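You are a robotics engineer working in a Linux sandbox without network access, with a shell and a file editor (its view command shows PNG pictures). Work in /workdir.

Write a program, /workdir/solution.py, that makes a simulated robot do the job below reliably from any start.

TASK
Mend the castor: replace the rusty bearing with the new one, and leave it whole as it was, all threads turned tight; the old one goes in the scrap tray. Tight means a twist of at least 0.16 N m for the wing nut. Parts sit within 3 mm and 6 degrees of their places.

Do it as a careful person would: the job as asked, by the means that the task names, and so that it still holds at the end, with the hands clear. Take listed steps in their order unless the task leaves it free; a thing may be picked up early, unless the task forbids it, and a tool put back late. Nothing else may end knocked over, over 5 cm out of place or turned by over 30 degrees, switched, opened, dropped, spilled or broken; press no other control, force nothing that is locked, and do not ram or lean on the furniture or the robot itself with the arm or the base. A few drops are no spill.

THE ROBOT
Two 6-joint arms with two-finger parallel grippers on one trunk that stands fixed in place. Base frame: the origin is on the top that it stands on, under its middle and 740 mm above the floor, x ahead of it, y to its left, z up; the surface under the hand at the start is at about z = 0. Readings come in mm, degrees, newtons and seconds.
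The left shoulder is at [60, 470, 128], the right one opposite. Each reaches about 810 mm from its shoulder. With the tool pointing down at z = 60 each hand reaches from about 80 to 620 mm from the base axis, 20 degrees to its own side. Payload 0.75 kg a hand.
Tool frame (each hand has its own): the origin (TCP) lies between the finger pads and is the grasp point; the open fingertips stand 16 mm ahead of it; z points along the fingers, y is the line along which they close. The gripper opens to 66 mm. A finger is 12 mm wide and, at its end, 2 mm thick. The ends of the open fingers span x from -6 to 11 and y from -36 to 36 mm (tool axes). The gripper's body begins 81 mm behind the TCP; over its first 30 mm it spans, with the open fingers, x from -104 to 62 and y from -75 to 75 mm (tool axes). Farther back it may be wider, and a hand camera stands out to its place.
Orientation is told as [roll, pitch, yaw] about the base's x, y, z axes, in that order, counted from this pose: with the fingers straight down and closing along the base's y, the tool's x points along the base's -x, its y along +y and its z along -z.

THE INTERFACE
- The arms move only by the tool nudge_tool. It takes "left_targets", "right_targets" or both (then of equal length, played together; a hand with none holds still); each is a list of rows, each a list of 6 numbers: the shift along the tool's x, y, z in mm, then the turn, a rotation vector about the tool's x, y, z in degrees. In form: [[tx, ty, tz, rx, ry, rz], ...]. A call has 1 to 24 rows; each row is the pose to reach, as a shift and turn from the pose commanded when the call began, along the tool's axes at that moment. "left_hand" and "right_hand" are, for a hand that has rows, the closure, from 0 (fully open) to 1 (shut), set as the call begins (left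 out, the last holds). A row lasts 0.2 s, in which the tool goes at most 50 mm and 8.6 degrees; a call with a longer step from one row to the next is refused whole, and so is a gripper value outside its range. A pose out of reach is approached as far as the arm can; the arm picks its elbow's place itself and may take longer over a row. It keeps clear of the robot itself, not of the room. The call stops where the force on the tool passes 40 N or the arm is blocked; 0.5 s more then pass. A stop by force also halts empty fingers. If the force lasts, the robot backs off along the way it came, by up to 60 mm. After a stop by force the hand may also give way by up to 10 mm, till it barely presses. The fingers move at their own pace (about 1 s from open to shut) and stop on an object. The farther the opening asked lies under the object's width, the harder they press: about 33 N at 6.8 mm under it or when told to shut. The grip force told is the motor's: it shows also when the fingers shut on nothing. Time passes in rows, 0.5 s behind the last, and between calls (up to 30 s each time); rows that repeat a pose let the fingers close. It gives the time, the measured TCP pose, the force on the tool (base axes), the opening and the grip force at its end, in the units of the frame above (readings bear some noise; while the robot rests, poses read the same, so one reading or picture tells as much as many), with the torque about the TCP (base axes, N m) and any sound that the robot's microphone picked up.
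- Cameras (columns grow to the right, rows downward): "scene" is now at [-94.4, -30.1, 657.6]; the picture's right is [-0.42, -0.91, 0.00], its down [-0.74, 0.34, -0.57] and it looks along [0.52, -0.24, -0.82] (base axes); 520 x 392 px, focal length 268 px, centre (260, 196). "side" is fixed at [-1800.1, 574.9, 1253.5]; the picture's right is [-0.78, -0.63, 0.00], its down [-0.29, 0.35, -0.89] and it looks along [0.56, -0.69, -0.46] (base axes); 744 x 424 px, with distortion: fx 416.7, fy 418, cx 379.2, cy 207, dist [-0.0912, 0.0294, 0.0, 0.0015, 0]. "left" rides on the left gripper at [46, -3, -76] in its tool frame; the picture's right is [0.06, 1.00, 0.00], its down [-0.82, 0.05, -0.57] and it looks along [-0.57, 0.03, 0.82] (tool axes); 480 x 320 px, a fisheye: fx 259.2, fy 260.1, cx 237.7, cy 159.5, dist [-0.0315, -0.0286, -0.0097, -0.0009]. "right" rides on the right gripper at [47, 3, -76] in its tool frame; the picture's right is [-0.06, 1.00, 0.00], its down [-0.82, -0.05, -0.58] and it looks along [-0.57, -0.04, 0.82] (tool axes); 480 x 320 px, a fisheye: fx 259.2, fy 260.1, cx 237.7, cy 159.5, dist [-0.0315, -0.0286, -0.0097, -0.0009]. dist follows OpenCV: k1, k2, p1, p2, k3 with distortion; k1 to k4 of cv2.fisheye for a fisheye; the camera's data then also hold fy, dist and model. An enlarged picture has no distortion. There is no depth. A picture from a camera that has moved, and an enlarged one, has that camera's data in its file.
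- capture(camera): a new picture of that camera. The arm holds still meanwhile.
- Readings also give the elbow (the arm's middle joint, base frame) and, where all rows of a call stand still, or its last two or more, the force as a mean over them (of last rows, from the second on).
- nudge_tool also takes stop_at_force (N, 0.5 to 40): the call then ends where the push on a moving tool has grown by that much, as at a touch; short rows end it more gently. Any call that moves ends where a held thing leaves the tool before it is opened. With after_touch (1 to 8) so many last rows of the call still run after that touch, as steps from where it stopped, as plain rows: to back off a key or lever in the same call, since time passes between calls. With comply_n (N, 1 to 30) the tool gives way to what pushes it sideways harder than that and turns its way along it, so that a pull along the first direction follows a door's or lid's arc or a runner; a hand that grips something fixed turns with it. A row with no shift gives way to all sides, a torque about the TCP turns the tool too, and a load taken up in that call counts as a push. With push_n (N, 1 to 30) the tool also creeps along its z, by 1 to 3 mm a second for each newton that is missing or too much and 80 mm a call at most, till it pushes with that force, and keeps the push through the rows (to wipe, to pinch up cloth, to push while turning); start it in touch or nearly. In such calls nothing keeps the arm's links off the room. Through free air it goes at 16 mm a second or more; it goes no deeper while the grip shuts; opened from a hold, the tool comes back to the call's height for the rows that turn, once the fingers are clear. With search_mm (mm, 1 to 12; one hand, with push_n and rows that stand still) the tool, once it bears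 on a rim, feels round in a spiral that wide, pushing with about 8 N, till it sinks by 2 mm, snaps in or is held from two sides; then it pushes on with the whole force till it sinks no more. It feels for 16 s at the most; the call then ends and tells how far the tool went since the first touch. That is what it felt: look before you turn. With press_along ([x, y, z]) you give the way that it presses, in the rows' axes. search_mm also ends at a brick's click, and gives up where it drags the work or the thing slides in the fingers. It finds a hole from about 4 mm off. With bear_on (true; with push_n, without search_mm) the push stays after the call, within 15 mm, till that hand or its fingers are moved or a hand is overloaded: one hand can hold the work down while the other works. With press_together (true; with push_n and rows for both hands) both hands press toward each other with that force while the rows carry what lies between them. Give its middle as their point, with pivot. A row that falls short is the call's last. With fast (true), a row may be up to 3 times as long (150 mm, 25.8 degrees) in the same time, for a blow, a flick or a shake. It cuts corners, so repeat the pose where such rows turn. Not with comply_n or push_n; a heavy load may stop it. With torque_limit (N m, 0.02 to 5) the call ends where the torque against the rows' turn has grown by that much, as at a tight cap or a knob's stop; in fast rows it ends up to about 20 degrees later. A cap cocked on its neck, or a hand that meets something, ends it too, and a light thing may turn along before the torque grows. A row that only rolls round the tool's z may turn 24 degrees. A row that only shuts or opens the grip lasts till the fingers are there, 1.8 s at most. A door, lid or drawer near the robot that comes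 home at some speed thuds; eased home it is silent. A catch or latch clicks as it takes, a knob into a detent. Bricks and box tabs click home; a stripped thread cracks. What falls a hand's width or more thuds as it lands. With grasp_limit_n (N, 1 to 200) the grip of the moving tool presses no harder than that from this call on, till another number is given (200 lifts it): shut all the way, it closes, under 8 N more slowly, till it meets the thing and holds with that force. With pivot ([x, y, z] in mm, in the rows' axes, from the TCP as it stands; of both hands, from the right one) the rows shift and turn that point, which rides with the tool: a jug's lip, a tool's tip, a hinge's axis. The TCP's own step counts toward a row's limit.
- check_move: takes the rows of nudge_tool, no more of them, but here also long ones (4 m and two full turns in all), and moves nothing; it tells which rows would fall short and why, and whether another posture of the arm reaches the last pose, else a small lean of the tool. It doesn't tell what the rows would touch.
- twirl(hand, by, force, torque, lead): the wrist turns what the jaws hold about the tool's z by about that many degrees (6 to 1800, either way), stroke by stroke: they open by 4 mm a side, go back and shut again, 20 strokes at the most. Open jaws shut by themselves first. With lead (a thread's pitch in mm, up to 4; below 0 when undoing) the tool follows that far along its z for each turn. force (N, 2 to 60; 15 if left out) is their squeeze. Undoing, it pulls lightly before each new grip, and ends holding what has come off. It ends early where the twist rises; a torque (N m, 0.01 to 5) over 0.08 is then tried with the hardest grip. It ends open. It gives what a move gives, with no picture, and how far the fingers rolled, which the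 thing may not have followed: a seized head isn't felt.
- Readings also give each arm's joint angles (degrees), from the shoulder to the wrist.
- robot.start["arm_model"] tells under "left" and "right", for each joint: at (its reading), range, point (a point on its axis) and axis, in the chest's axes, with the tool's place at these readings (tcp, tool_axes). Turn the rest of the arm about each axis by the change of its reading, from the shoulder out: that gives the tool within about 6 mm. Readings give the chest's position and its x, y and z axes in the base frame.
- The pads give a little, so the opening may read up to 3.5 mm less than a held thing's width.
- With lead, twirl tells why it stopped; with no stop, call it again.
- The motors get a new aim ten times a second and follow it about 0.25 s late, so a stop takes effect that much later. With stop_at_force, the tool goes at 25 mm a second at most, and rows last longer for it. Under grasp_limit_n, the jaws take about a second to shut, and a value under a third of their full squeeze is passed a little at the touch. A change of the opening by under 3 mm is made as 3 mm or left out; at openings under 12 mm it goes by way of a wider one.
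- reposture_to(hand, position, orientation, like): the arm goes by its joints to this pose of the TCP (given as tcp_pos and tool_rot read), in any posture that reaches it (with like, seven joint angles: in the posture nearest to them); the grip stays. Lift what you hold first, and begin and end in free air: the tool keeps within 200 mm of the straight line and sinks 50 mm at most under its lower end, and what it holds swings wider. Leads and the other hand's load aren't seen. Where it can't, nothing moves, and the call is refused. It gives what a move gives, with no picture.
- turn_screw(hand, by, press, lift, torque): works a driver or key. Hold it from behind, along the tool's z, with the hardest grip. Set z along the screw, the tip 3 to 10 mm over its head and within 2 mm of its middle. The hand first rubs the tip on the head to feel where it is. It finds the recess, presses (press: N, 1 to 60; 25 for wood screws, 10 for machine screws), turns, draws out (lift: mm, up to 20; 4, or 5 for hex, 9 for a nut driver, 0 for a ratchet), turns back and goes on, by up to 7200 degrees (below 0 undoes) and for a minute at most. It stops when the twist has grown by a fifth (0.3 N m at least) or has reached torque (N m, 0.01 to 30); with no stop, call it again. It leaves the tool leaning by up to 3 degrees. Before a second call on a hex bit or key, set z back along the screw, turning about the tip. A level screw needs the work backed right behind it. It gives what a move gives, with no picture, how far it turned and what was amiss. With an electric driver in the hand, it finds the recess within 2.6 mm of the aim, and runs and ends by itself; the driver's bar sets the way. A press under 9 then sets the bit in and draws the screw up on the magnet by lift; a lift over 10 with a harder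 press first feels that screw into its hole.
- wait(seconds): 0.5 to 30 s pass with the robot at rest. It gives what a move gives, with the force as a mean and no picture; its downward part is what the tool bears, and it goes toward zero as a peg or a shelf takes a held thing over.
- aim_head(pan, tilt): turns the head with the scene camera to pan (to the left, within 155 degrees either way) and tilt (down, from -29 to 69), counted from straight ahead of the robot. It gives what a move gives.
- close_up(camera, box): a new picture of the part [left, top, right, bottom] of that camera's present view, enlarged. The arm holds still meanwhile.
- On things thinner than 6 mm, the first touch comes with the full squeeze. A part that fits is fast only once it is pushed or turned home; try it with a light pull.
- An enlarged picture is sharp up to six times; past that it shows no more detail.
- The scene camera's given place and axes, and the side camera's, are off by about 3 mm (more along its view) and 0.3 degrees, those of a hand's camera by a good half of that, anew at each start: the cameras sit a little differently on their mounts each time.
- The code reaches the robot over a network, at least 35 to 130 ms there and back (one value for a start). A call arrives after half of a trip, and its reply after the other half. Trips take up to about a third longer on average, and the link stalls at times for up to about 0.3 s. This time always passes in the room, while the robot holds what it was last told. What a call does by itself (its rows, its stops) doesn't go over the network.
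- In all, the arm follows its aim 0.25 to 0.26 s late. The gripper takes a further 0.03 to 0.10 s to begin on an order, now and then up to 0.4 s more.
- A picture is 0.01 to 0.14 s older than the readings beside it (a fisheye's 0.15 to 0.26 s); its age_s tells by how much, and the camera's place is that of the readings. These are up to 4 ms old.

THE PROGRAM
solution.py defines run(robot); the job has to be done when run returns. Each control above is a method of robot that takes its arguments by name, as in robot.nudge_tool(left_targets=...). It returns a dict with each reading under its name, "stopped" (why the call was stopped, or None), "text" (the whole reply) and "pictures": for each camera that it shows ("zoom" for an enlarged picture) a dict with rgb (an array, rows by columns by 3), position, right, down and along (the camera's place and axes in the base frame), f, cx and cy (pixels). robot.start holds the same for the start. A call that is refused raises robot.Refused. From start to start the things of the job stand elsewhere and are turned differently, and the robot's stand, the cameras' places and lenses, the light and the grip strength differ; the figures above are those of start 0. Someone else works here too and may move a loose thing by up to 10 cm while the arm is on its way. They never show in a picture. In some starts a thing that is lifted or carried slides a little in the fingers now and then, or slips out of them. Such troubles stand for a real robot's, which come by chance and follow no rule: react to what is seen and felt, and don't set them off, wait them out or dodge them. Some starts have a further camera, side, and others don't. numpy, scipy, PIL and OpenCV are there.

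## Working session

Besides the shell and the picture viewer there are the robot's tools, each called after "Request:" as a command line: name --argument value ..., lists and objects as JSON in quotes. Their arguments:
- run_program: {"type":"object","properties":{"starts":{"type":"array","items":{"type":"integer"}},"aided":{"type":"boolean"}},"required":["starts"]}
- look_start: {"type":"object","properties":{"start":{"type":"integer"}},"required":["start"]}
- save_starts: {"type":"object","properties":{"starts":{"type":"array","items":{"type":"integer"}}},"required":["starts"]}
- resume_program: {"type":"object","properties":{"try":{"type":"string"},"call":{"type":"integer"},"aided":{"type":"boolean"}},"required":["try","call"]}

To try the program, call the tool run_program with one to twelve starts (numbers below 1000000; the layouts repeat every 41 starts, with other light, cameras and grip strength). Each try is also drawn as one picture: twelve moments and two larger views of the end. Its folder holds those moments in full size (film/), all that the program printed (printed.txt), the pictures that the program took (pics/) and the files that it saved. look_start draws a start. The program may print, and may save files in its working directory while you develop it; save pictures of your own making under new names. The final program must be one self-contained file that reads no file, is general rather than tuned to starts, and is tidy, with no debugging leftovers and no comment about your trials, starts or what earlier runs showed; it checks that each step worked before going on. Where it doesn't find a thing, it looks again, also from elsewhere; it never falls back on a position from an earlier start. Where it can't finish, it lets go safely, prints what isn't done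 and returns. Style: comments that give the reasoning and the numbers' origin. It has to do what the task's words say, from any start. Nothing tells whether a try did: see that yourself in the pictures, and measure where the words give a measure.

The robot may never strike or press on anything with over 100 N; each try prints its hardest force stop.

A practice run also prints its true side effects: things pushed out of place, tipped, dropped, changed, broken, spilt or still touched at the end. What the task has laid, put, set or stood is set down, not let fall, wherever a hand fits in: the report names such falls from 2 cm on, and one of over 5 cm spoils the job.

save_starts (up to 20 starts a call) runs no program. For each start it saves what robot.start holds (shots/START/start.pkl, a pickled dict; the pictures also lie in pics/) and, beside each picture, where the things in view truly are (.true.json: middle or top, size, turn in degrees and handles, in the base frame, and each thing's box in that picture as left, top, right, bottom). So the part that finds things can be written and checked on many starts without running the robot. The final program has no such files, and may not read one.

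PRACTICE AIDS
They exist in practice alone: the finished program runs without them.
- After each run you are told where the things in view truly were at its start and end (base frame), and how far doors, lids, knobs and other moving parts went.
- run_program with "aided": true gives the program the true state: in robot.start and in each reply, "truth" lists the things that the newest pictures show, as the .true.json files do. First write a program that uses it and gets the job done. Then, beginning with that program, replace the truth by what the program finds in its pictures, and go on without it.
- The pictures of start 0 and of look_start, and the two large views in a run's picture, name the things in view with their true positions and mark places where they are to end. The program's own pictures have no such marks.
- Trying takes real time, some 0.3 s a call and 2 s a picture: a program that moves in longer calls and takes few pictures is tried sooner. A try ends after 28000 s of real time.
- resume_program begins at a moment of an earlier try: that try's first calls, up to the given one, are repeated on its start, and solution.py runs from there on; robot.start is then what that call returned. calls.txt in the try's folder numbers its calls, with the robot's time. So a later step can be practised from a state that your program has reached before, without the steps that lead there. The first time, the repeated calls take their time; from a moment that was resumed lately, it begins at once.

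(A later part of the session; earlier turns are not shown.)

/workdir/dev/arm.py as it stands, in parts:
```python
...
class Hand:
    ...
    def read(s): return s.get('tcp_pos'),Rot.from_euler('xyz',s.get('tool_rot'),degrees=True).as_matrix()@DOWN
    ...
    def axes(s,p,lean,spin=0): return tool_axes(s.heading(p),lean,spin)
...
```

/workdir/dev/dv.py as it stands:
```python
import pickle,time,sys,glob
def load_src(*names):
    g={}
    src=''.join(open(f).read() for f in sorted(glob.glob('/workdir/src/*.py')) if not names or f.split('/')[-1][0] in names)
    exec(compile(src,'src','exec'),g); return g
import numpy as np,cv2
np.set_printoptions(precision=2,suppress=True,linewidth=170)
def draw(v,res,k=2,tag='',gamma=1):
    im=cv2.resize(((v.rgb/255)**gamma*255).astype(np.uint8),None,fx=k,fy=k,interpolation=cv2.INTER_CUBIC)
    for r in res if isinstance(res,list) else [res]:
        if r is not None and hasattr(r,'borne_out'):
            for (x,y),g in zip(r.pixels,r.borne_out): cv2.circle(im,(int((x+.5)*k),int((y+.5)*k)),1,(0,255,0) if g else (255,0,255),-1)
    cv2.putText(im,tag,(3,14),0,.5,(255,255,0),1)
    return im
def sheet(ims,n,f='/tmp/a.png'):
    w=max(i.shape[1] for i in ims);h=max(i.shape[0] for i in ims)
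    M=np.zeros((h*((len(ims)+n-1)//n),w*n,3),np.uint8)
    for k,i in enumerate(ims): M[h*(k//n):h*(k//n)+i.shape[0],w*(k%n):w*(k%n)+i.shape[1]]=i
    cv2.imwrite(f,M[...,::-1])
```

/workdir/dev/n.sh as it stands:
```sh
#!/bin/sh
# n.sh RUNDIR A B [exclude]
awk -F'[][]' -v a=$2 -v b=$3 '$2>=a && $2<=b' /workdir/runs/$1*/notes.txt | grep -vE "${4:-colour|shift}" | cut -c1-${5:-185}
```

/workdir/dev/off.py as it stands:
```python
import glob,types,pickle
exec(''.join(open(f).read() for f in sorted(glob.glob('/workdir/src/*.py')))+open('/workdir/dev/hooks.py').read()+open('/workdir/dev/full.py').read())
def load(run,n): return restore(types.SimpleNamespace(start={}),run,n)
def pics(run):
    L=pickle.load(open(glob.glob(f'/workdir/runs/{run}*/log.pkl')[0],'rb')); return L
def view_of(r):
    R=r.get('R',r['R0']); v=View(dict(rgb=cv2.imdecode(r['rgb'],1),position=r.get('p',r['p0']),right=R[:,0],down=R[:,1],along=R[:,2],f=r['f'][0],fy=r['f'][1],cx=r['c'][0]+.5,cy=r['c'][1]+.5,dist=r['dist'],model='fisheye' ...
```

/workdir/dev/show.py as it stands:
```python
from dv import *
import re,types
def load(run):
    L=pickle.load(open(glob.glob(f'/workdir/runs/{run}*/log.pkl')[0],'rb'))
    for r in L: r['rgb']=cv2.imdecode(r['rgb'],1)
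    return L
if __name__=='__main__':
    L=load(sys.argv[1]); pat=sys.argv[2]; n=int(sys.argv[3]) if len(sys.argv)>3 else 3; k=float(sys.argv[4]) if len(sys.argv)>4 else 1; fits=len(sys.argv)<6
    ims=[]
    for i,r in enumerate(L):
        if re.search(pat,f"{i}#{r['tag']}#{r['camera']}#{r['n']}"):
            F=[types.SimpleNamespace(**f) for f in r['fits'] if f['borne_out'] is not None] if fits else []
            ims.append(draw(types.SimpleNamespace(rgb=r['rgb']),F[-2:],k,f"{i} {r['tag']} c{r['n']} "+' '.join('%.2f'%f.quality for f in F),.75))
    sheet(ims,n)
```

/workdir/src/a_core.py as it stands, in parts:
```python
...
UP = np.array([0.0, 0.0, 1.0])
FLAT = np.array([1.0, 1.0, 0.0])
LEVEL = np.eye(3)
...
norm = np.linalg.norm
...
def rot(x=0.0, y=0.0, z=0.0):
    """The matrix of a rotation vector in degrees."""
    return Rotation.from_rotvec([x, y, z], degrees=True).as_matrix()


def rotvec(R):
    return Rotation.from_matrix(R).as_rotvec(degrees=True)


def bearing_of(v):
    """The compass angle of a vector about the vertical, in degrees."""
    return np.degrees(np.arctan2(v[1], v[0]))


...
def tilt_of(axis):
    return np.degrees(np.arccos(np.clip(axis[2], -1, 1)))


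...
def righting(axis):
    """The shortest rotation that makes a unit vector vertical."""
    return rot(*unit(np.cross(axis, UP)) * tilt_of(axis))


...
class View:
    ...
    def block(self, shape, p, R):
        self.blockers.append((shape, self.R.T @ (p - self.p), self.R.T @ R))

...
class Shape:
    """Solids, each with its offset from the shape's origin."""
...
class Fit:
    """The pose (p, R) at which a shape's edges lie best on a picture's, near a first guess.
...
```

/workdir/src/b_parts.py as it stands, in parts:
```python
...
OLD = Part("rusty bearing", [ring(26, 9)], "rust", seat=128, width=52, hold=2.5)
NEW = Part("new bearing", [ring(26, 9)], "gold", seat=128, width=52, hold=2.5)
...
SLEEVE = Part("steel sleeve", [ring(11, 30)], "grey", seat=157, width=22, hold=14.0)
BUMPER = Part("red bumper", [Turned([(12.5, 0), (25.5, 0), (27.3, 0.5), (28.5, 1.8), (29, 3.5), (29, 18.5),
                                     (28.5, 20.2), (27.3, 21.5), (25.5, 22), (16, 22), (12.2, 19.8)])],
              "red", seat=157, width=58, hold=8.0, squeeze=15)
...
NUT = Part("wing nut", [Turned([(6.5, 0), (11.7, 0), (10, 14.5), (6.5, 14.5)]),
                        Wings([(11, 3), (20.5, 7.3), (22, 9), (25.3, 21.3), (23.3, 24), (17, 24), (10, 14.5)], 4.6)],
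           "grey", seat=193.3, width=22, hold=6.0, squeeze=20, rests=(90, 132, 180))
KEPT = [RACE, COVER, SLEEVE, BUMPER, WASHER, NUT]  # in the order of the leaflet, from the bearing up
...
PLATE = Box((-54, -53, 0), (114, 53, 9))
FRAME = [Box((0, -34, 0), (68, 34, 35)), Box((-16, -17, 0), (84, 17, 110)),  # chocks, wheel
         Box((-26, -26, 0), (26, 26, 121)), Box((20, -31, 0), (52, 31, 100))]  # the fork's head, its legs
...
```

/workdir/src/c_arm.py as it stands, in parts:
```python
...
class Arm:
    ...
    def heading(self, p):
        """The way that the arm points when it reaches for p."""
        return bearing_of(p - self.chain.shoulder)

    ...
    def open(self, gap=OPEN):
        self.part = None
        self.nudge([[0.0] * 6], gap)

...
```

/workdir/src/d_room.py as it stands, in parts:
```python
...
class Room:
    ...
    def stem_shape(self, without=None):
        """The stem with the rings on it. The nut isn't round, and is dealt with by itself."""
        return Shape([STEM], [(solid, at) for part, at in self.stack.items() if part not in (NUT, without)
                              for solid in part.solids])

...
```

View /tmp/a.png

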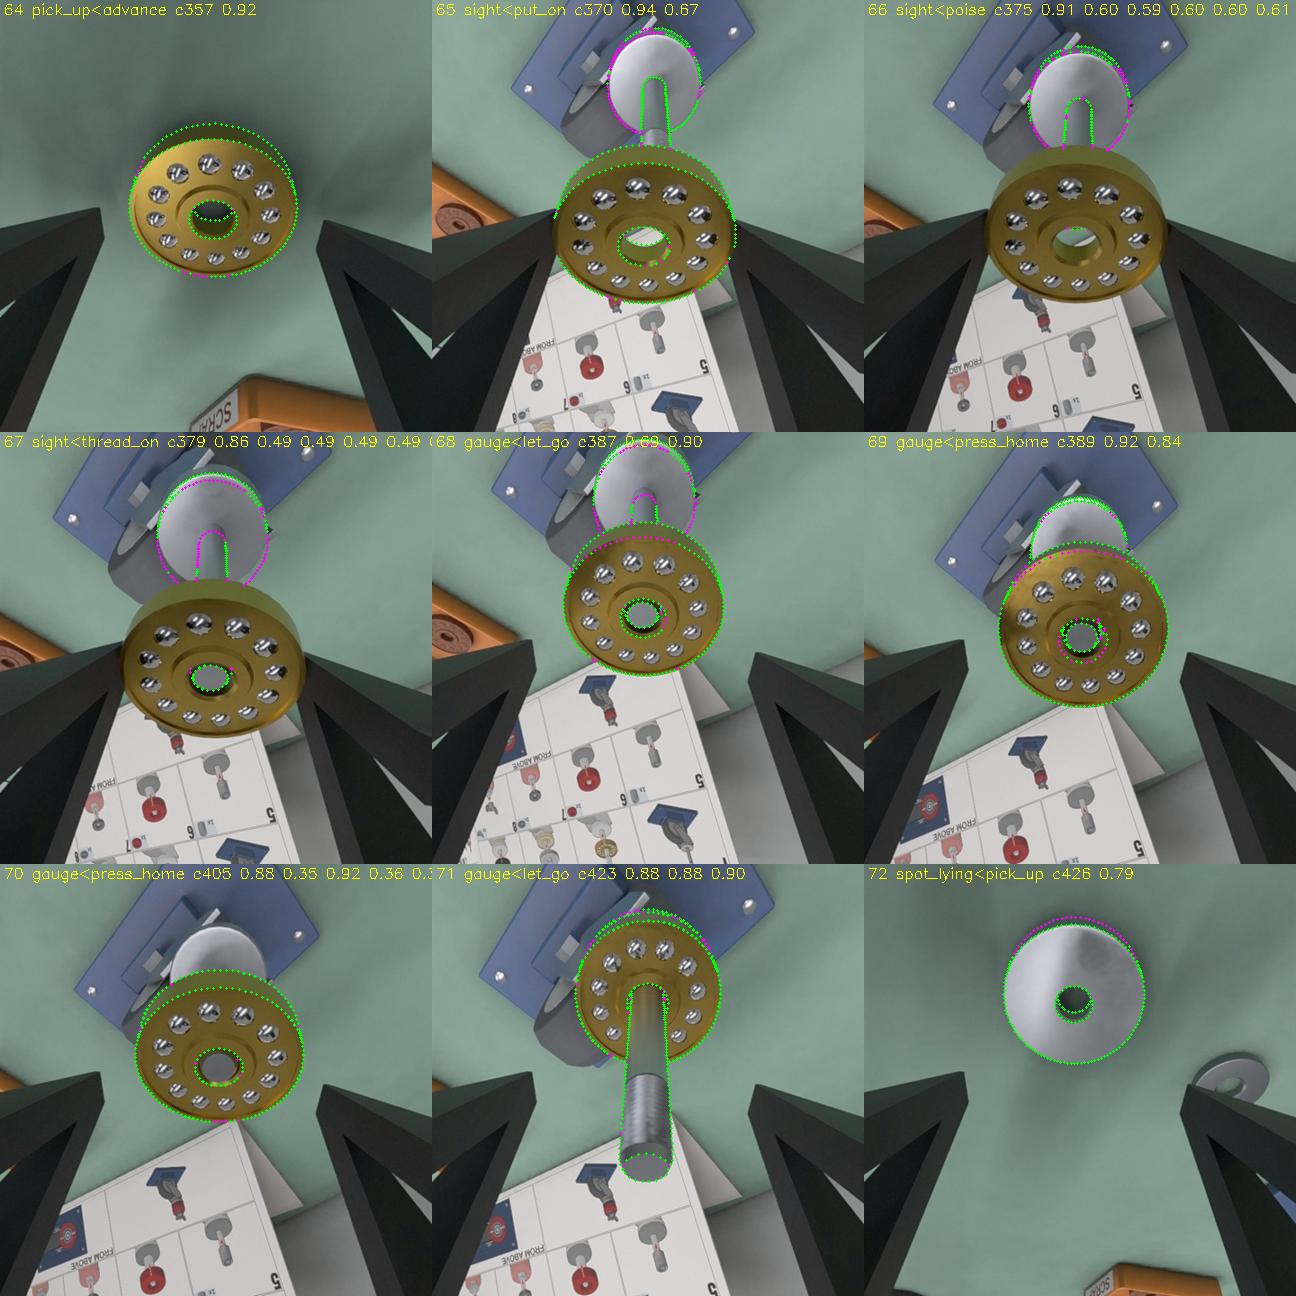

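```bash
cd /workdir; dev/n.sh 060_start4 578 597 'colour|shift|sight<' 150; echo; dev/n.sh 060_start4 803 821 'colour|shift|trim' 170 | head -40; echo;  dev/n.sh 060_start10 332 337 'colour' 170 | head -20
```

```text
[578]     l line<thread_on 7 tip [395.7  68.6 208.6] F [ 10. -12.   5.] Tz 0.10 gap 55.80 j7 -2 
[579]     l line<reach 4 tip [395.8  69.8 198.7] F [ 11. -13.   5.] Tz -0.04 gap 55.80 j7 -2 
[580]     l trim<reach 4 tip [395.8  70.6 198.6] F [  8. -10.   1.] Tz -0.09 gap 55.80 j7 -2 
[581]   fit 101 check_load<sight red bumper q 0.77 moved [-0.   0.2 -0.4 -0.3 -0.1 -0. ] p [397.   68.8 192.7] tilt 0.5 TRUE [399.0, 72.0, 204.0] 192.
[582]     l trim<reach 4 tip [394.4  71.1 198.7] F [ 3. -3. -1.] Tz -0.09 gap 55.80 j7 -2 
[583]     l trim<reach 4 tip [395.   69.1 199.5] F [ 10. -12.   4.] Tz -0.10 gap 55.80 j7 -2 
[584]     l trim<reach 4 tip [395.2  70.7 196.4] F [ 10. -11.   3.] Tz 0.10 gap 55.80 j7 -1 
[585]     l trim<reach 4 tip [393.7  71.6 196.1] F [-1.  1. -5.] Tz 0.04 gap 55.80 j7 -1 
[586]   fit 102 check_load<sight red bumper q 0.76 moved [ 0.2  0.1  0.4  0.  -0.   0. ] p [395.   69.9 190.6] tilt 1.0 TRUE [397.0, 73.0, 202.0] 189.
[587]     l trim<reach 4 tip [394.   70.9 199.9] F [ 2. -2. -2.] Tz 0.05 gap 55.80 j7 -1 
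[588]     l trim<reach 4 tip [396.3  70.3 200.5] F [ 4. -5.  0.] Tz 0.07 gap 55.80 j7 -1 
[589]     l trim<reach 4 tip [398.2  70.7 199.9] F [ 7. -5.  1.] Tz -0.09 gap 55.80 j7 -1 
[590]     l trim<reach 4 tip [396.2  70.1 196.8] F [ 10. -10.   4.] Tz -0.13 gap 55.80 j7 -1 
[591]   fit 103 check_load<sight red bumper q 0.76 moved [-0.1 -0.1 -0.2  0.   0.1  0. ] p [397.5  68.4 191.2] tilt 0.8 TRUE [400.0, 71.0, 203.0] 189.
[592]     l trim<reach 4 tip [393.2  71.3 196.2] F [-0.  1. -4.] Tz 0.11 gap 55.80 j7 -1 
[593]     l trim<reach 4 tip [394.8  72.2 197.9] F [-1.  3. -5.] Tz -0.10 gap 55.80 j7 -1 
[594]     l trim<reach 4 tip [395.9  69.4 200.7] F [-3.  4. -6.] Tz 0.11 gap 55.80 j7 -1 
[595]     l trim<reach 4 tip [396.4  68.8 201.3] F [ 6. -7.  2.] Tz 0.07 gap 55.80 j7 -1 
[596]   fit 104 check_load<sight red bumper q 0.74 moved [ 0.1 -0.1 -0.2  0.   0.1 -0. ] p [397.7  66.9 195.5] tilt 1.0 TRUE [400.0, 70.0, 207.0] 194.
[596] !! MISHAP the red bumper can't be lined up poise<thread_on<put_on<advance
[597]     l line<draw_off 4 tip [395.8  69.  217.8] F [-9. 12. -7.] Tz 0.00 gap 55.80 j7 -1 

[803]     l take<grip_nut 1 tip [394.7  64.1 198.4] F [-0.  1. -0.] Tz -0.01 gap 22.50 j7 85 
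[804] STOP stopped in row 7 (left hand): the torque grew by the amount asked; the commanded pose is now the measured one
[804]     l roll<turn_nut 8 tip [397.9  69.4 198.4] F [  9. -10.   5.] Tz -0.17 gap 22.50 j7 -44 
[805]     l open<leave_nut 1 tip [397.4  69.2 198.5] F [-4.  5. -4.] Tz -0.02 gap 66.00 j7 -44 
[806]     l roll<leave_nut 6 tip [394.2  63.9 196. ] F [ 6. -6.  2.] Tz -0.09 gap 66.00 j7 87 
[807]   fit 140 sight<gauge Turned q 0.47 moved [-0.9  0.1 -0.2  0.6 -0.3  0. ] p [397.4  69.3  -0.2] tilt 0.7
[807]   fit 140 sight<gauge Turned q 0.60 moved [-0.1 -0.5  0.3  0.8 -0.2  0. ] p [396.8  72.9   0.4] tilt 2.1
[807] !! MISHAP the wing nut isn't on the stem gauge<leave_nut<stroke<tighten
[808]     l roll<withdraw 4 tip [394.5  72.5 195.8] F [-6.  8. -5.] Tz 0.09 gap 66.00 j7 1 
[809]     l line<withdraw 6 tip [399.1  67.1 244. ] F [ 12. -14.   9.] Tz 0.08 gap 66.00 j7 -1 
[809] == STEP wing nut lost -> on the castor t 1291 cpu 83
[810]   fit 141 sight<gauge Turned q 0.69 moved [-0.8 -0.7  0.5 -0.5  0.6  0. ] p [395.   65.5   0.5] tilt 0.8
[810]   fit 141 gauge<find_again wing nut q 0.59 moved [ 0.4  0.6 -0.3 -0.   0.   9.4] p [397.9  68.  193. ] tilt 0.0 yaw -54 TRUE [400.0, 70.0, 206.0] 194.00 129.00 0
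[810]   fit 141 gauge<find_again wing nut q 0.59 moved [  0.4   0.6  -0.3  -0.    0.  -20.4] p [397.9  68.  193. ] tilt 0.0 yaw -54 TRUE [400.0, 70.0, 206.0] 194.00 129.0
[810]   fit 141 gauge<find_again wing nut q 0.59 moved [ 0.4  0.6 -0.3 -0.   0.   9.4] p [397.9  68.  193. ] tilt 0.0 yaw -54 TRUE [400.0, 70.0, 206.0] 194.00 129.00 0
[810]   fit 141 gauge<find_again wing nut q 0.59 moved [  0.4   0.6  -0.3  -0.    0.  -20.4] p [397.9  68.  193. ] tilt 0.0 yaw -54 TRUE [400.0, 70.0, 206.0] 194.00 129.0
[810] == STEP wing nut stem -> on the castor t 1291 cpu 85
[811]   fit 142 sight<gauge Turned q 0.71 moved [-0.2  0.3 -0.2 -0.5 -0.1  0. ] p [397.7  66.2  -0.2] tilt 0.6
[811]   fit 142 gauge<approach_nut wing nut q 0.76 moved [-0.   0.   0.3  0.   0.   0.1] p [397.8  68.  193.7] tilt 0.0 yaw -54 TRUE [400.0, 70.0, 206.0] 194.00 129.00 0
[812]     l line<reach 7 tip [392.8  70.2 199.4] F [-12.  14.  -8.] Tz -0.02 gap 66.00 j7 -1 
[814]   fit 143 sight<gauge Turned q 0.75 moved [ 1.2 -1.9  0.6 -0.9  0.   0. ] p [398.7  63.1   0.6] tilt 0.9
[814]   fit 143 gauge<approach_nut wing nut q 0.59 moved [ 0.1 -0.1  0.7  0.   0.   0. ] p [397.9  67.9 194.2] tilt 0.0 yaw -54 TRUE [400.0, 70.0, 206.0] 194.00 129.00 0
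[815]     l roll<grip_nut 1 tip [396.1  71.8 198.7] F [-2.  2.  1.] Tz 0.06 gap 66.00 j7 -4 
[816]     l take<grip_nut 1 tip [396.5  70.7 196.2] F [ 2. -4.  4.] Tz -0.07 gap 22.20 j7 -4 
[817] STOP stopped in row 13 (left hand): the torque grew by the amount asked; the commanded pose is now the measured one
[817]     l roll<turn_nut 22 tip [398.2  73.2 196.6] F [-5.  5.  0.] Tz 0.03 gap 22.50 j7 -43 
[818]     l open<leave_nut 1 tip [398.8  73.1 196.7] F [ 2. -4.  4.] Tz -0.03 gap 66.00 j7 -43 
[819]     l roll<leave_nut 6 tip [394.8  67.2 196.3] F [-2.  3. -2.] Tz -0.08 gap 66.00 j7 87 
[820]   fit 144 sight<gauge Turned q 0.49 moved [-0.3  1.9 -0.2  0.1  0.   0. ] p [397.1  69.6  -0.2] tilt 0.1
[820]   fit 144 sight<gauge Turned q 0.52 moved [-0.   0.  -0.1  0.1 -0.4  0. ] p [400.3  71.1  -1.5] tilt 1.4
[820]   fit 144 sight<gauge Turned q 0.51 moved [ 4.4  2.5 -0.3  0.5 -0.8  0. ] p [399.1  70.8  -1.5] tilt 1.0
[820]   fit 144 sight<gauge Turned q 0.52 moved [ 0.  -0.1 -0.   0.4 -0.2  0. ] p [399.8  71.7  -1.5] tilt 1.4
[820]   fit 144 sight<gauge Turned q 0.51 moved [-0.4  0.2  0.2  0.3  0.3  0. ] p [396.9  71.9   2.3] tilt 1.0
[820]   fit 144 sight<gauge Turned q 0.52 moved [-0.1  0.1 -0.1  0.1 -0.4  0. ] p [400.4  71.2  -1.4] tilt 1.5
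[820]   fit 144 sight<gauge Turned q 0.52 moved [ 6.6  8.6  0.4  0.3 -0.6  0. ] p [398.6  70.4  -2.4] tilt 0.7
[820]   fit 144 sight<gauge Turned q 0.54 moved [ 0.   0.   0.1 -0.1 -0.4  0. ] p [399.8  70.3  -2.4] tilt 1.1
[820]   fit 144 sight<gauge Turned q 0.51 moved [ 9.5  3.2  0.2  0.4 -0.6  0. ] p [398.5  70.5  -2.3] tilt 0.7
[820]   fit 144 sight<gauge Turned q 0.54 moved [ 0.1 -0.   0.1 -0.1 -0.4  0. ] p [399.7  70.3  -2.2] tilt 1.1
[820]   fit 144 sight<gauge Turned q 0.52 moved [ 9.7 -2.5 -0.3  0.5 -0.7  0. ] p [398.8  70.8  -1.8] tilt 0.9
[820]   fit 144 sight<gauge Turned q 0.53 moved [ 0.1 -0.1 -0.   0.  -0.3  0. ] p [399.8  70.8  -1.8] tilt 1.2

[332]     r swing<travel 20 tip [192.8 -79.   60.4] F [1. 0. 4.] Tz 0.05 gap 66.00 j7 -0 
[333]   fit 55 spot_lying<pick_up rusty bearing q 0.87 moved [ 1.3 -4.9 -2.  -1.3 -1.  -0. ] p [188.8 -81.3  -2. ] tilt 1.6 TRUE [184.0, -78.0, 5.0] 0.00 -167.00 0
[333]   shift r [0.1 3.3 1.9] [1.3 1.  0. ]
[334]     r line<reach 7 tip [188.1 -76.5  13.7] F [3. 2. 4.] Tz 0.06 gap 66.00 j7 2 
[335]     r trim<reach 4 tip [185.5 -77.9  15.1] F [-2. -9.  0.] Tz 0.06 gap 66.00 j7 2 
[336]   fit 56 pick_up<advance rusty bearing q 0.06 moved [-0.6  0.1 -0.1  0.  -0.1  0. ] p [186.8 -76.3  -0.1] tilt 0.1 TRUE [133.0, -84.0, 5.0] 0.00 -166.00 0
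[336] !! MISHAP the rusty bearing isn't under the hand pick_up<advance<persist<work
[337]     r line<withdraw 6 tip [184.4 -80.   55.9] F [ 0. -0. -6.] Tz -0.04 gap 66.00 j7 1 
[337] == STEP rusty bearing lost -> in the scrap tray t 532 cpu 23
```

```bash
cd /workdir/dev; python - <<'EOF'
from show import *
L=load('060_start4'); ims=[]
for i in (138,140,141,143,144,150):
    r=L[i]; F=[types.SimpleNamespace(**f) for f in r['fits'] if f['borne_out'] is not None]
    ims.append(draw(types.SimpleNamespace(rgb=r['rgb']),F[:1],0.9,f"{i} c{r['n']} %.2f"%F[0].quality,.75))
sheet(ims,3)
EOF
```

```text
(no output)
```

View /tmp/a.png

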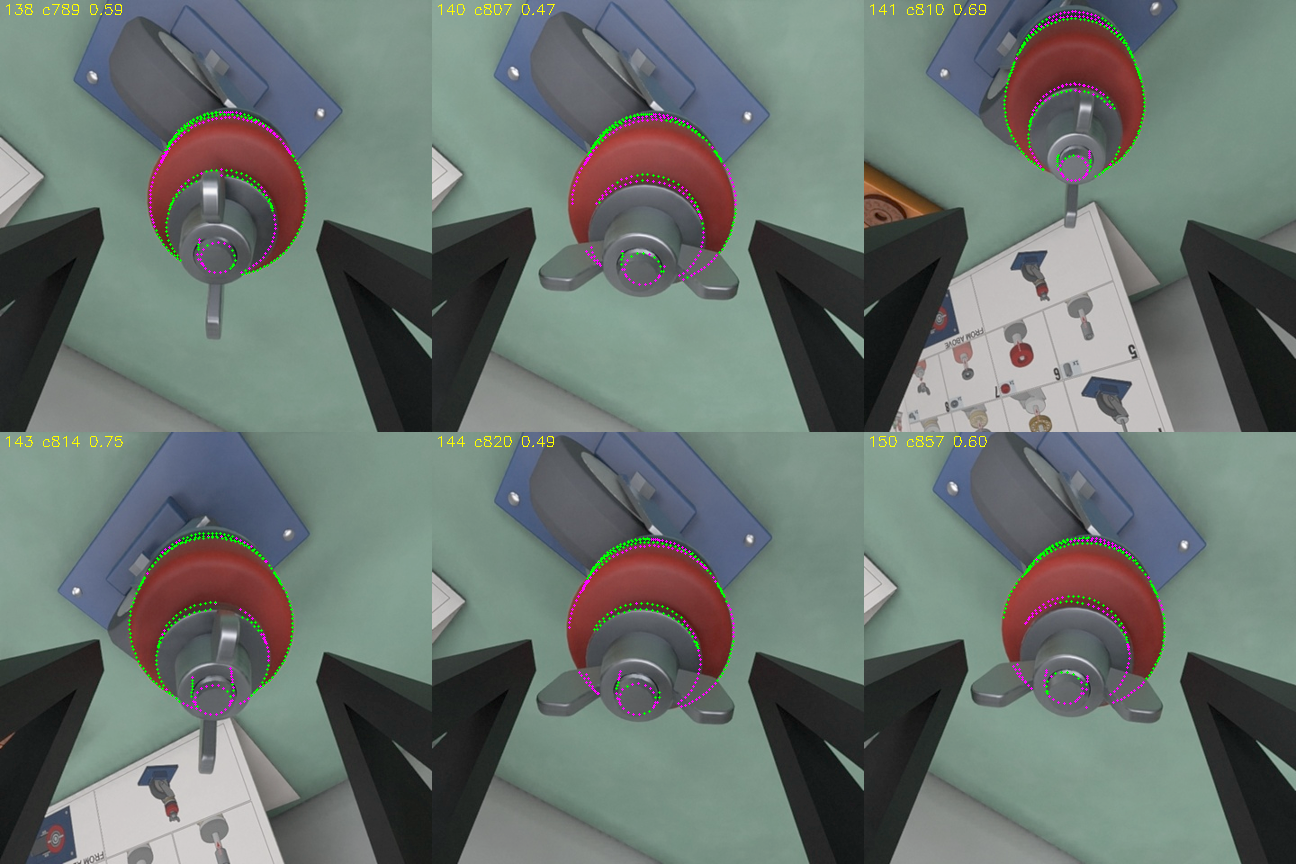

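```bash
cd /workdir; cat > /tmp/t.py <<'EOF'
exec(open('/workdir/dev/off.py').read())
J=load('060_start4',810); L=pics('060_start4'); room=J.room
print({p.name:at.round(1) for p,at in room.stack.items()}, room.castor)
for i in (136,138,140,141,143,144,150):
    r=L[i]; v=view_of(dict(r,p=r['fits'][0]['vp'],R=r['fits'][0]['vR'])); T=r['truth']
    n=T['wing nut']; v.block(NUT.shape,room.castor+194*UP,rot(z=n['yaw']))
    out=[]
    for name,stack in (('stored',dict(room.stack)),('centred',{p:p.seat*UP for p in room.stack}),('true',{p:(np.array(T[p.name]['centre'])-[400,70,0])*FLAT+p.seat*UP if p.name in T else p.seat*UP for p in room.stack})):
        keep=room.stack; room.stack=stack
        f=Fit(v,room.stem_shape(),room.castor,LEVEL,[2,2,.8],[.8,.8,0],160*UP); room.stack=keep
        out.append('%s %.2f top %s'%(name,f.quality,(f.p+f.R@(200*UP)-room.castor).round(1)))
    print(i,*out,sep=' | ')
print({k:(t['centre'],t['foot_top_z']) for k,t in T.items() if k in [p.name for p in KEPT+[NEW]]})
EOF
python /tmp/t.py
```

```text
{'new bearing': array([  0.4,  -0.2, 128. ]), 'top race': array([ -0.3,   0.3, 137. ]), 'dust cover': array([ -1.4,   1.6, 145. ]), 'steel sleeve': array([ -0.9,   1.2, 157. ]), 'red bumper': array([ -2. ,   2.2, 157. ]), 'thick washer': array([ -0.2,   0.6, 187. ]), 'wing nut': array([  0.4,   0.6, 193.4])} [397.5  67.4   0. ]
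136 | stored 0.56 top [  0.9  -0.8 200. ] | centred 0.65 top [ -1.3   0.3 200.8] | true 0.64 top [ -0.1  -0.7 200.7]
138 | stored 0.58 top [ -0.4   0.3 199.9] | centred 0.57 top [ -2.4   1.4 200.6] | true 0.60 top [ -1.4   0.2 200.7]
140 | stored 0.53 top [ -0.    0.2 200. ] | centred 0.48 top [ -1.5   1.1 199.7] | true 0.47 top [ -0.8   0.9 200.4]
141 | stored 0.70 top [ -0.4  -0.4 200.2] | centred 0.79 top [ -2.1   1.8 200.3] | true 0.88 top [ -1.1   0.4 200.4]
143 | stored 0.78 top [  1.2  -1.3 200.6] | centred 0.80 top [ -0.6   0.7 200.8] | true 0.84 top [  0.9  -1.2 201. ]
144 | stored 0.57 top [ -0.2   1.9 199.6] | centred 0.62 top [ -2.4   2.9 200.2] | true 0.64 top [ -1.8   2.  200.3]
150 | stored 0.59 top [  0.4   0.9 200.4] | centred 0.70 top [ -1.4   3.  200.3] | true 0.57 top [  0.1   3.1 200.2]
{'new bearing': ([400.0, 70.0, 133.0], [128.0, 137.0]), 'top race': ([399.0, 70.0, 141.0], [137.0, 145.0]), 'dust cover': ([400.0, 70.0, 151.0], [145.0, 157.0]), 'steel sleeve': ([400.0, 70.0, 172.0], [157.0, 187.0]), 'red bumper': ([399.0, 71.0, 168.0], [157.0, 179.0]), 'thick washer': ([400.0, 70.0, 190.0], [187.0, 193.0]), 'wing nut': ([400.0, 70.0, 206.0], [194.0, 218.0])}
```

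```bash
cd /workdir; cat > /tmp/t.py <<'EOF'
exec(open('/workdir/dev/off.py').read())
J=load('060_start4',810); L=pics('060_start4'); room=J.room
for i in (126,130,134,136,138,140,141,143,144,150):
    r=L[i]; v=view_of(dict(r,p=r['fits'][0]['vp'],R=r['fits'][0]['vR'])); T=r['truth']
    n=T['wing nut']; v.block(NUT.shape,room.castor+n['foot_top_z'][0]*UP,rot(z=n['yaw']))
    out=[]
    room.stack={p:(np.array(T[p.name]['centre'])-[400,70,0])*FLAT+p.seat*UP if p.name in T else p.seat*UP for p in room.stack}
    for name,pl,tu in (('tight',[2,2,.8],[.8,.8,0]),('z',[2,2,4],[.8,.8,0]),('all',[3,3,4],[3,3,0])):
        f=Fit(v,room.stem_shape(),room.castor,LEVEL,pl,tu,160*UP)
        f=Fit(v,room.stem_shape(),f.p,f.R,pl,tu,160*UP)
        out.append('%s %.2f top %s %s'%(name,f.quality,(f.p+f.R@(200*UP)-room.castor).round(1),rotvec(f.R).round(1)[:2]))
    print(i,'j7 %.0f'%r['st']['left_joint angles'][6],*out,sep=' | ')
EOF
python /tmp/t.py
```

```text
126 | j7 -1 | tight 0.89 top [  1.5  -3.2 199.8] [2.2 0.5] | z 0.90 top [  1.5  -3.2 199.9] [2.2 0.6] | all 0.90 top [  1.5  -3.3 199.8] [2.4 0.5]
130 | j7 86 | tight 0.73 top [ -2.5   0.6 201.5] [1.1 1. ] | z 0.77 top [ -2.4   0.4 201.9] [1.4 1.3] | all 0.77 top [ -2.    0.2 201.8] [1.7 2. ]
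134 | j7 86 | tight 0.67 top [ -0.1  -0.9 201.3] [1.1 1.1] | z 0.70 top [ -0.1  -1.  201.6] [1.2 1.1] | all 0.76 top [  0.3  -1.6 201.2] [2.4 1.7]
136 | j7 86 | tight 0.71 top [  0.2  -1.1 201.2] [1.1 1.3] | z 0.73 top [  0.2  -1.2 201.5] [1.3 1.5] | all 0.75 top [  0.4  -1.3 201.4] [1.4 1.8]
138 | j7 86 | tight 0.72 top [ -1.2  -0.1 201.1] [1.2 1.2] | z 0.73 top [ -1.3  -0.2 201.6] [1.2 1.3] | all 0.75 top [ -0.8  -0.6 201.4] [1.9 2.1]
140 | j7 87 | tight 0.59 top [ -1.5  -0.4 200.7] [1.1 0.4] | z 0.67 top [ -1.1  -0.3 202. ] [1.  1.2] | all 0.70 top [ -0.4  -0.8 201.7] [2.3 2.2]
141 | j7 -1 | tight 0.88 top [ -1.    0.3 200.5] [0.2 1.1] | z 0.88 top [ -1.    0.4 200.5] [0.2 1.1] | all 0.89 top [ -0.9   0.4 200.5] [0.2 1.1]
143 | j7 -1 | tight 0.85 top [  1.   -1.3 201.2] [1.2 1.4] | z 0.84 top [  1.   -1.3 201.3] [1.2 1.4] | all 0.85 top [  1.   -1.3 201.2] [1.2 1.4]
144 | j7 87 | tight 0.64 top [ -1.8   1.9 200.4] [ 0.4 -0.1] | z 0.64 top [ -1.8   1.9 200.5] [ 0.4 -0.1] | all 0.55 top [ -0.1   2.3 199.1] [1.3 1.9]
150 | j7 87 | tight 0.58 top [  0.2   3.1 200.2] [-0.5  0.9] | z 0.57 top [  0.2   3.1 200.3] [-0.5  0.9] | all 0.55 top [  0.4   3.2 199.5] [-0.4  1.4]
```

```bash
cd /workdir; cat > /tmp/t.py <<'EOF'
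exec(open('/workdir/dev/off.py').read())
Fit.__init__=_fit
Shape.STRIDES=np.r_[np.arange(0.5, 10, 0.5), np.arange(10, 120, 1.2),np.arange(120,250,3)]
np.set_printoptions(precision=2)
for run in sys.argv[1:]:
    ck=sorted(pickle.load(open(glob.glob(f'/workdir/runs/{run}*/ck.pkl')[0],'rb')))
    J=load(run,ck[1]); L=pics(run); room=J.room
    true=np.array(L[5]['truth']['rusty bearing']['centre'])*FLAT
    E={'A':[],'B':[]}; Q={'A':[],'B':[]}; Y=[]
    for r in L:
        if not r['tag'].startswith('sight') or len(r['fits'])<2 or r['fits'][0]['name']=='Turned' or r['n']>900: continue
        h=r['fits'][0]; T=r['truth']; part=[p for p in [OLD,NEW]+KEPT if p.name==h['name']][0]
        if h['quality']<.6: continue
        v=view_of(dict(r,p=h['vp'],R=h['vR'])); v.block(part.shape,h['p'],h['R'])
        stack={p:p.seat*UP for p in [OLD,NEW]+KEPT if p is not part and p.name in T and norm((T[p.name]['centre']-true)*FLAT)<4 and abs(T[p.name]['foot_top_z'][0]-p.seat)<3}
        if SLEEVE not in stack and BUMPER in stack: stack[SLEEVE]=SLEEVE.seat*UP
        room.stack=stack
        fa=Fit(v,room.stem_shape(),room.castor,LEVEL,[2,2,.1],[.8,.8,0],160*UP)
        v.block(Shape(FRAME[:2]+FRAME[3:]),room.castor,room.axes)
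        fb=Fit(v,Shape([PLATE],room.stem_shape().solids),room.castor,room.axes,[2,2,.8],[.8,.8,2.5],160*UP)
        Y.append(bearing_of(fb.R[:,0])-bearing_of(room.axes[:,0]))
        for k,f in (('A',fa),('B',fb)):
            back=righting(f.R[:,2]); c=back@(h['p']+h['R']@part.middle-f.p)+true
            e=c-T[part.name]['centre']; hd=J.fitter.heading(true)
            E[k].append([*(rot(z=-hd)@e),*(rot(z=-hd)@rotvec(back))[:2]]); Q[k].append(f.quality)
    for k in 'AB': e=np.array(E[k]); print(run,k,len(e),'mean',e.mean(0),'sd',e.std(0),'q %.2f min %.2f'%(np.mean(Q[k]),np.min(Q[k])))
    print('yaw',np.mean(Y).round(2),np.std(Y).round(2))
EOF
time python /tmp/t.py 060_start4 060_start10 060_start11 060_start31
```

```text
060_start4 A 39 mean [ 2.07  0.1  -0.57 -0.01  0.03] sd [1.52 0.36 0.52 0.17 0.39] q 0.73 min 0.48
060_start4 B 39 mean [ 1.64 -0.2  -0.46  0.24 -0.56] sd [1.28 0.39 0.52 0.24 0.6 ] q 0.75 min 0.59
yaw -2.95 0.96
060_start10 A 21 mean [ 1.79 -0.06 -0.58  0.02 -0.11] sd [1.62 0.42 0.46 0.25 0.41] q 0.71 min 0.56
060_start10 B 21 mean [ 1.91 -0.19 -0.51  0.12  0.05] sd [1.29 0.48 0.4  0.22 0.4 ] q 0.71 min 0.49
yaw 0.58 0.29
060_start11 A 28 mean [ 1.56 -0.18 -0.25 -0.02 -0.03] sd [2.04 0.36 0.68 0.2  0.48] q 0.72 min 0.56
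060_start11 B 28 mean [ 1.03 -0.35 -0.42  0.17 -0.44] sd [1.96 0.36 0.67 0.42 0.69] q 0.73 min 0.59
yaw 0.41 0.76
060_start31 A 22 mean [ 0.47 -0.18  1.01 -0.01 -0.01] sd [1.85 0.5  1.48 0.18 0.37] q 0.71 min 0.55
060_start31 B 22 mean [ 0.68 -0.46  0.85  0.17 -0.22] sd [1.74 0.57 1.43 0.28 0.67] q 0.74 min 0.64
yaw -2.41 0.77
real	1m0.200s
user	1m31.147s
sys	0m1.362s
```

```bash
cd /workdir; python - <<'EOF'
s=open('/tmp/t.py').read()
s=s.replace("    for k in 'AB': e=","        print(r['i'],r['tag'],part.name[:6],'z %.0f'%h['p'][2],'n',len(stack),'A',np.round(E['A'][-1],1)[[0,2,4]],'%.2f'%Q['A'][-1],'B',np.round(E['B'][-1],1)[[0,2,4]],'%.2f'%Q['B'][-1],'run',(rot(z=-hd)@(r['p']+r['R']@h['vR'].T@(h['p']+h['R']@part.middle-h['vp'])-room.castor+true-T[part.name]['centre'])).round(1)[[0,2]])\n    for k in 'AB': e=")
open('/tmp/t2.py','w').write(s)
EOF
python /tmp/t2.py 060_start11
```

```text
69 sight<put_on new be z 243 n 0 A [-0.4  0.5 -0. ] 0.65 B [0.1 0.6 0.2] 0.71 run [0.1 0.5]
70 sight<poise new be z 218 n 0 A [-0.2  0.1  0.1] 0.59 B [-0.4  0.2  0.3] 0.73 run [-0.7  0. ]
71 sight<thread_on new be z 191 n 0 A [-0.2 -0.4  0.1] 0.63 B [-0.1 -0.5  0.6] 0.65 run [-0.2 -0.4]
75 sight<put_on top ra z 242 n 1 A [-1.7  0.2  0.1] 0.88 B [ 0.4 -0.2  0.5] 0.82 run [-0.7  0.2]
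76 sight<poise top ra z 220 n 1 A [-0.3  0.3  0.4] 0.76 B [-0.8 -0.1 -0. ] 0.78 run [-1.4  0.3]
77 sight<poise top ra z 219 n 1 A [0.3 0.3 0.3] 0.75 B [-0.1 -0.2 -0.1] 0.81 run [-0.7  0.3]
78 sight<poise top ra z 217 n 1 A [0.3 0.3 0.5] 0.77 B [-0.5 -0.1 -0.1] 0.78 run [-0.8  0.3]
82 sight<put_on dust c z 240 n 2 A [ 0.   0.1 -0. ] 0.81 B [-0.1 -0.  -0.1] 0.82 run [-1.4  0.1]
83 sight<poise dust c z 219 n 2 A [-0.   0.9  0.6] 0.65 B [-1.7  0.7 -0.7] 0.66 run [1.3 0.9]
84 sight<poise dust c z 220 n 2 A [-0.1  0.6  0.5] 0.74 B [-1.8  0.3 -0.7] 0.70 run [0.8 0.6]
85 sight<poise dust c z 220 n 2 A [-0.6  0.9  0.5] 0.71 B [-1.2  0.7 -0. ] 0.67 run [0.2 0.9]
86 sight<poise dust c z 218 n 2 A [-0.4  0.4  0.5] 0.69 B [-1.3  0.2 -0.2] 0.68 run [0.3 0.4]
90 sight<put_on steel  z 245 n 3 A [ 2.1 -1.  -0.2] 0.73 B [ 1.9 -0.8 -0.3] 0.78 run [ 0.9 -1. ]
91 sight<poise steel  z 217 n 3 A [ 5.5 -0.9  0.4] 0.82 B [ 4.7 -1.  -0.1] 0.77 run [ 3.6 -0.8]
92 sight<poise steel  z 218 n 3 A [ 4.9 -0.9 -0.1] 0.84 B [ 4.8 -1.2 -0.2] 0.76 run [ 2.5 -0.9]
93 sight<poise steel  z 220 n 3 A [ 5.3 -0.4  0.1] 0.84 B [ 4.8 -0.8 -0.3] 0.77 run [ 2.4 -0.4]
98 sight<put_on red bu z 243 n 4 A [ 3.4 -0.4 -0.5] 0.84 B [ 3.3 -0.4 -0.6] 0.83 run [ 2.9 -0.4]
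99 sight<poise red bu z 222 n 4 A [ 4.4 -0.1  0.6] 0.78 B [ 2.2 -0.1 -0.6] 0.71 run [ 2.1 -0. ]
100 sight<poise red bu z 219 n 4 A [ 4.2 -0.3  0.1] 0.78 B [ 2.8 -0.3 -0.4] 0.73 run [ 1.2 -0.2]
101 sight<poise red bu z 193 n 4 A [ 0.2 -0.4 -1.1] 0.72 B [ 0.4 -0.7 -0.8] 0.61 run [ 1.6 -0.3]
102 sight<poise red bu z 193 n 4 A [-0.1  0.2 -1.4] 0.70 B [ 0.5 -0.5 -1. ] 0.63 run [0.1 0.2]
107 sight<poise thick  z 219 n 5 A [ 2.9 -0.3 -0.3] 0.73 B [ 2.9 -0.2 -0.2] 0.76 run [ 1.9 -0.3]
108 sight<poise thick  z 218 n 5 A [ 3.3 -0.3 -0.2] 0.74 B [ 3.3 -0.1 -0.2] 0.78 run [ 0.6 -0.4]
112 sight<put_on wing n z 246 n 6 A [ 2.  -1.3 -0.7] 0.64 B [ 2.1 -1.5 -0.7] 0.72 run [ 2.3 -1.4]
113 sight<poise wing n z 222 n 6 A [ 2.9 -1.1 -0.3] 0.65 B [ 0.2 -1.3 -2. ] 0.73 run [ 2.4 -1.1]
114 sight<poise wing n z 214 n 6 A [ 2.3 -1.4 -0.1] 0.56 B [-0.5 -1.7 -2.1] 0.63 run [ 1.2 -1.4]
115 sight<poise wing n z 214 n 6 A [ 2.8 -1.7 -0. ] 0.63 B [ 2.8 -1.5 -0.2] 0.59 run [ 1.3 -1.7]
116 sight<poise wing n z 223 n 6 A [ 1.2 -1.1 -0.5] 0.60 B [ 0.1 -1.4 -2.2] 0.72 run [ 1.5 -1.1]
060_start11 A 28 mean [ 1.56 -0.18 -0.25 -0.02 -0.03] sd [2.04 0.36 0.68 0.2  0.48] q 0.72 min 0.56
060_start11 B 28 mean [ 1.03 -0.35 -0.42  0.17 -0.44] sd [1.96 0.36 0.67 0.42 0.69] q 0.73 min 0.59
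yaw 0.41 0.76
```

```bash
cd /workdir; dev/n.sh 060_start11 524 545 'colour|trim' 170; cd dev; python show.py 060_start11 '^(89|9[0-5])#' 4 0.8
```

```text
[524]     l line<pick_up 6 tip [418.6 211.9  65.2] F [ 1. -0. -6.] Tz -0.04 gap 19.50 j7 -3 
[524] == STEP steel sleeve held -> on the castor t 832 cpu 27
[525]     l swing<travel 7 tip [422.  211.7 134. ] F [ 1. -0. -5.] Tz -0.09 gap 19.50 j7 -2 
[526]     l swing<travel 15 tip [347.5  21.1 255.8] F [-6. 10. -5.] Tz 0.02 gap 19.50 j7 0 
[527]   fit 90 check_load<sight steel sleeve q 0.87 moved [ 0.3 -0.1  0.1 -1.2 -1.3 -0. ] p [350.2  16.8 245. ] tilt 2.4 TRUE [352.0, 21.0, 261.0] 245.00 -82.00 4
[527]   fit 90 sight<put_on Turned q 0.80 moved [-0.   0.2  0.  -0.9 -0.7 -0. ] p [349.4  14.7   0.1] tilt 1.1
[527]   shift l [ 0.6 -4.7 -0.9] [ 3.5  0.1 -0.1]
[528]     l line<reach 6 tip [344.   18.1 227.7] F [  9. -16.   7.] Tz 0.12 gap 19.50 j7 -0 
[532]   fit 91 check_load<sight steel sleeve q 0.84 moved [ 0.   0.3  0.1 -0.  -0.  -0. ] p [347.7  17.3 217.2] tilt 0.3 TRUE [348.0, 23.0, 233.0] 217.00 -82.00 2
[532]   fit 91 sight<poise Turned q 0.83 moved [ 0.9 -0.8  0.  -0.1 -0.1  0. ] p [348.8  15.9   0. ] tilt 0.2
[532]   shift l [-0.1 -4.1 -0.9] [ 3.7  0.2 -0.1]
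[537]   fit 92 check_load<sight steel sleeve q 0.86 moved [ 0.1 -0.3 -0.2 -0.   0.1 -0. ] p [347.8  15.8 218.1] tilt 0.6 TRUE [349.0, 21.0, 234.0] 218.00 -82.00 3
[537]   fit 92 sight<poise Turned q 0.83 moved [-0.1 -0.2  0.   0.  -0.   0. ] p [347.5  16.9   0. ] tilt 0.0
[537]   shift l [-0.  -3.8 -0.9] [ 3.7  0.2 -0.1]
[542]   fit 93 check_load<sight steel sleeve q 0.84 moved [-0.3 -0.3  0.4 -0.  -0.  -0. ] p [347.4  16.7 219.6] tilt 0.6 TRUE [349.0, 22.0, 235.0] 220.00 -82.00 3
[542]   fit 93 sight<poise Turned q 0.83 moved [-0.2  0.   0.  -0.  -0.1  0. ] p [347.5  17.1   0. ] tilt 0.1
[542]   shift l [ 0.3 -3.9 -0.9] [ 3.7  0.3 -0.1]
[543]     l line<thread_on 7 tip [346.1  20.7 218.1] F [  9. -13.   5.] Tz -0.07 gap 19.50 j7 -1 
[544]     l press<thread_on 2 tip [347.4  18.1 165.8] F [ 6. -6. 11.] Tz -0.15 gap 19.50 j7 -0 6
[545] STOP stopped in row 1 (left hand): the force on the tool changed by as much as was asked; the commanded pose now lies on the row's line, as far along as the tool go
[545]     l relax<thread_on 1 tip [346.7  19.3 165.9] F [-6.  8. -6.] Tz 0.03 gap 19.50 j7 0 
```

View /tmp/a.png

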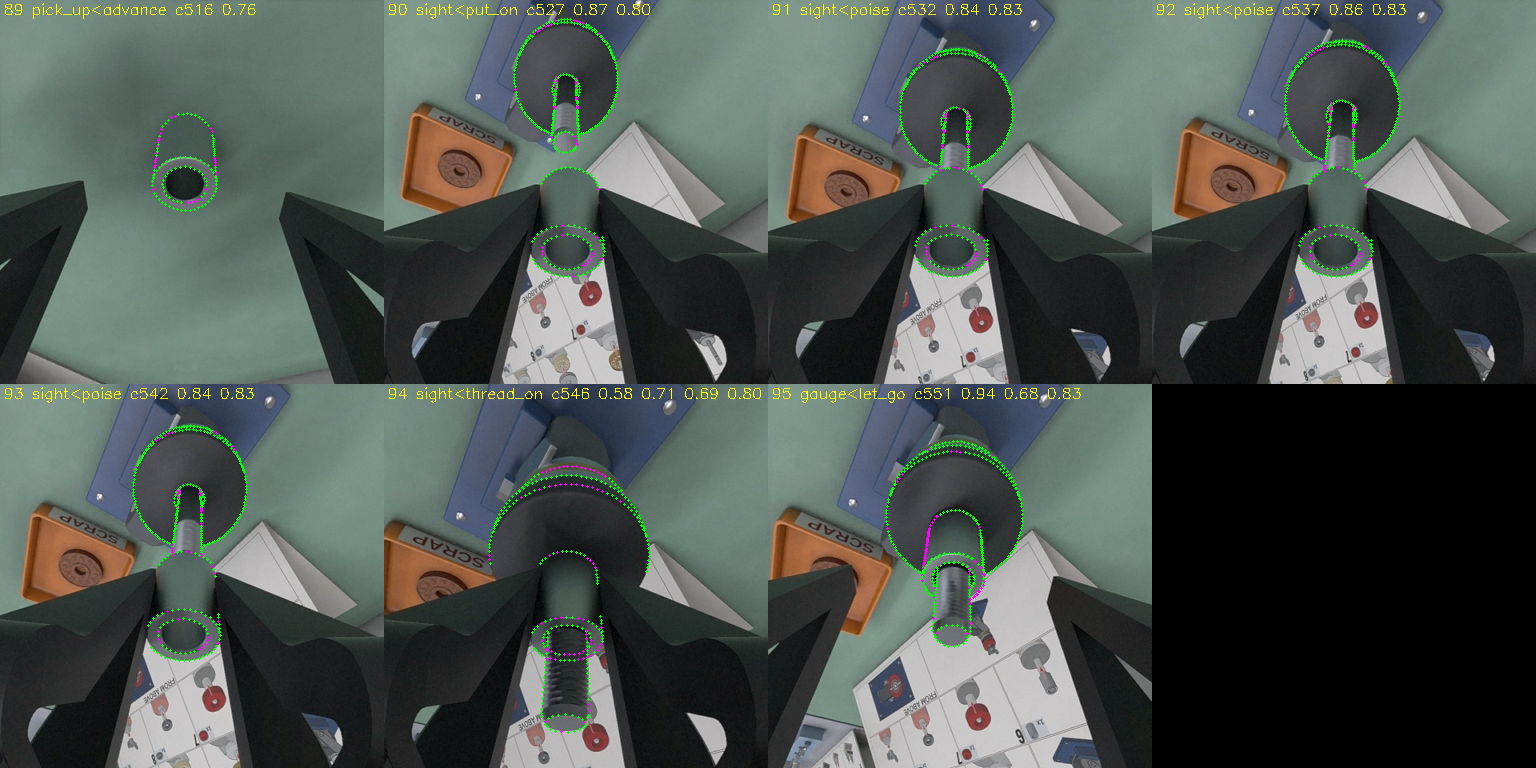

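```bash
cd /workdir/dev; cat > /tmp/t3.py <<'EOF'
exec(open('/workdir/dev/off.py').read())
from dv import draw,sheet
Fit.__init__=_fit
Shape.STRIDES=np.r_[np.arange(0.5, 10, 0.5), np.arange(10, 120, 1.2),np.arange(120,250,3)]
run='060_start11'; ck=sorted(pickle.load(open(glob.glob(f'/workdir/runs/{run}*/ck.pkl')[0],'rb')))
J=load(run,ck[1]); L=pics(run); room=J.room; true=np.array(L[5]['truth']['rusty bearing']['centre'])*FLAT; ims=[]
print(bearing_of(room.axes[:,0]))
for i in (70,84,90,92,99,108):
    r=L[i]; h=r['fits'][0]; T=r['truth']; part=[p for p in [OLD,NEW]+KEPT if p.name==h['name']][0]
    v=view_of(dict(r,p=h['vp'],R=h['vR'])); v.block(part.shape,h['p'],h['R'])
    room.stack={p:p.seat*UP for p in [OLD,NEW]+KEPT if p is not part and p.name in T and norm((T[p.name]['centre']-true)*FLAT)<4 and abs(T[p.name]['foot_top_z'][0]-p.seat)<3}
    v.block(Shape(FRAME[:2]+FRAME[3:]),room.castor,room.axes)
    S=Shape([PLATE],room.stem_shape().solids)
    f=Fit(v,S,room.castor,room.axes,[2,2,1],[2,2,2.5],160*UP); f=Fit(v,S,f.p,f.R,[2,2,1],[1,1,1.5],160*UP)
    back=righting(f.R[:,2]); c=back@(h['p']+h['R']@part.middle-f.p)+true; hd=J.fitter.heading(true)
    print(i,part.name,'%.2f'%f.quality,rot(z=-hd)@(c-T[part.name]['centre']),rot(z=-hd)@rotvec(back),'yaw %.1f'%bearing_of(f.R[:,0]),'tilt %.1f'%tilt_of(back@h['R'][:,2]),T[part.name]['tilt'],{p.name[:5]:(T[p.name]['centre']-true)[:2] for p in room.stack})
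    ims.append(draw(v,[f],1.1,str(i),.75))
sheet(ims,3)
EOF
PYTHONPATH=. python /tmp/t3.py
```

```text
Traceback (most recent call last):
  File "/tmp/t3.py", line 1, in <module>
    exec(open('/workdir/dev/off.py').read())
    ~~~~^^^^^^^^^^^^^^^^^^^^^^^^^^^^^^^^^^^^
  File "<string>", line 2, in <module>
  File "<string>", line 10, in <module>
ModuleNotFoundError: No module named 'cv2'
```

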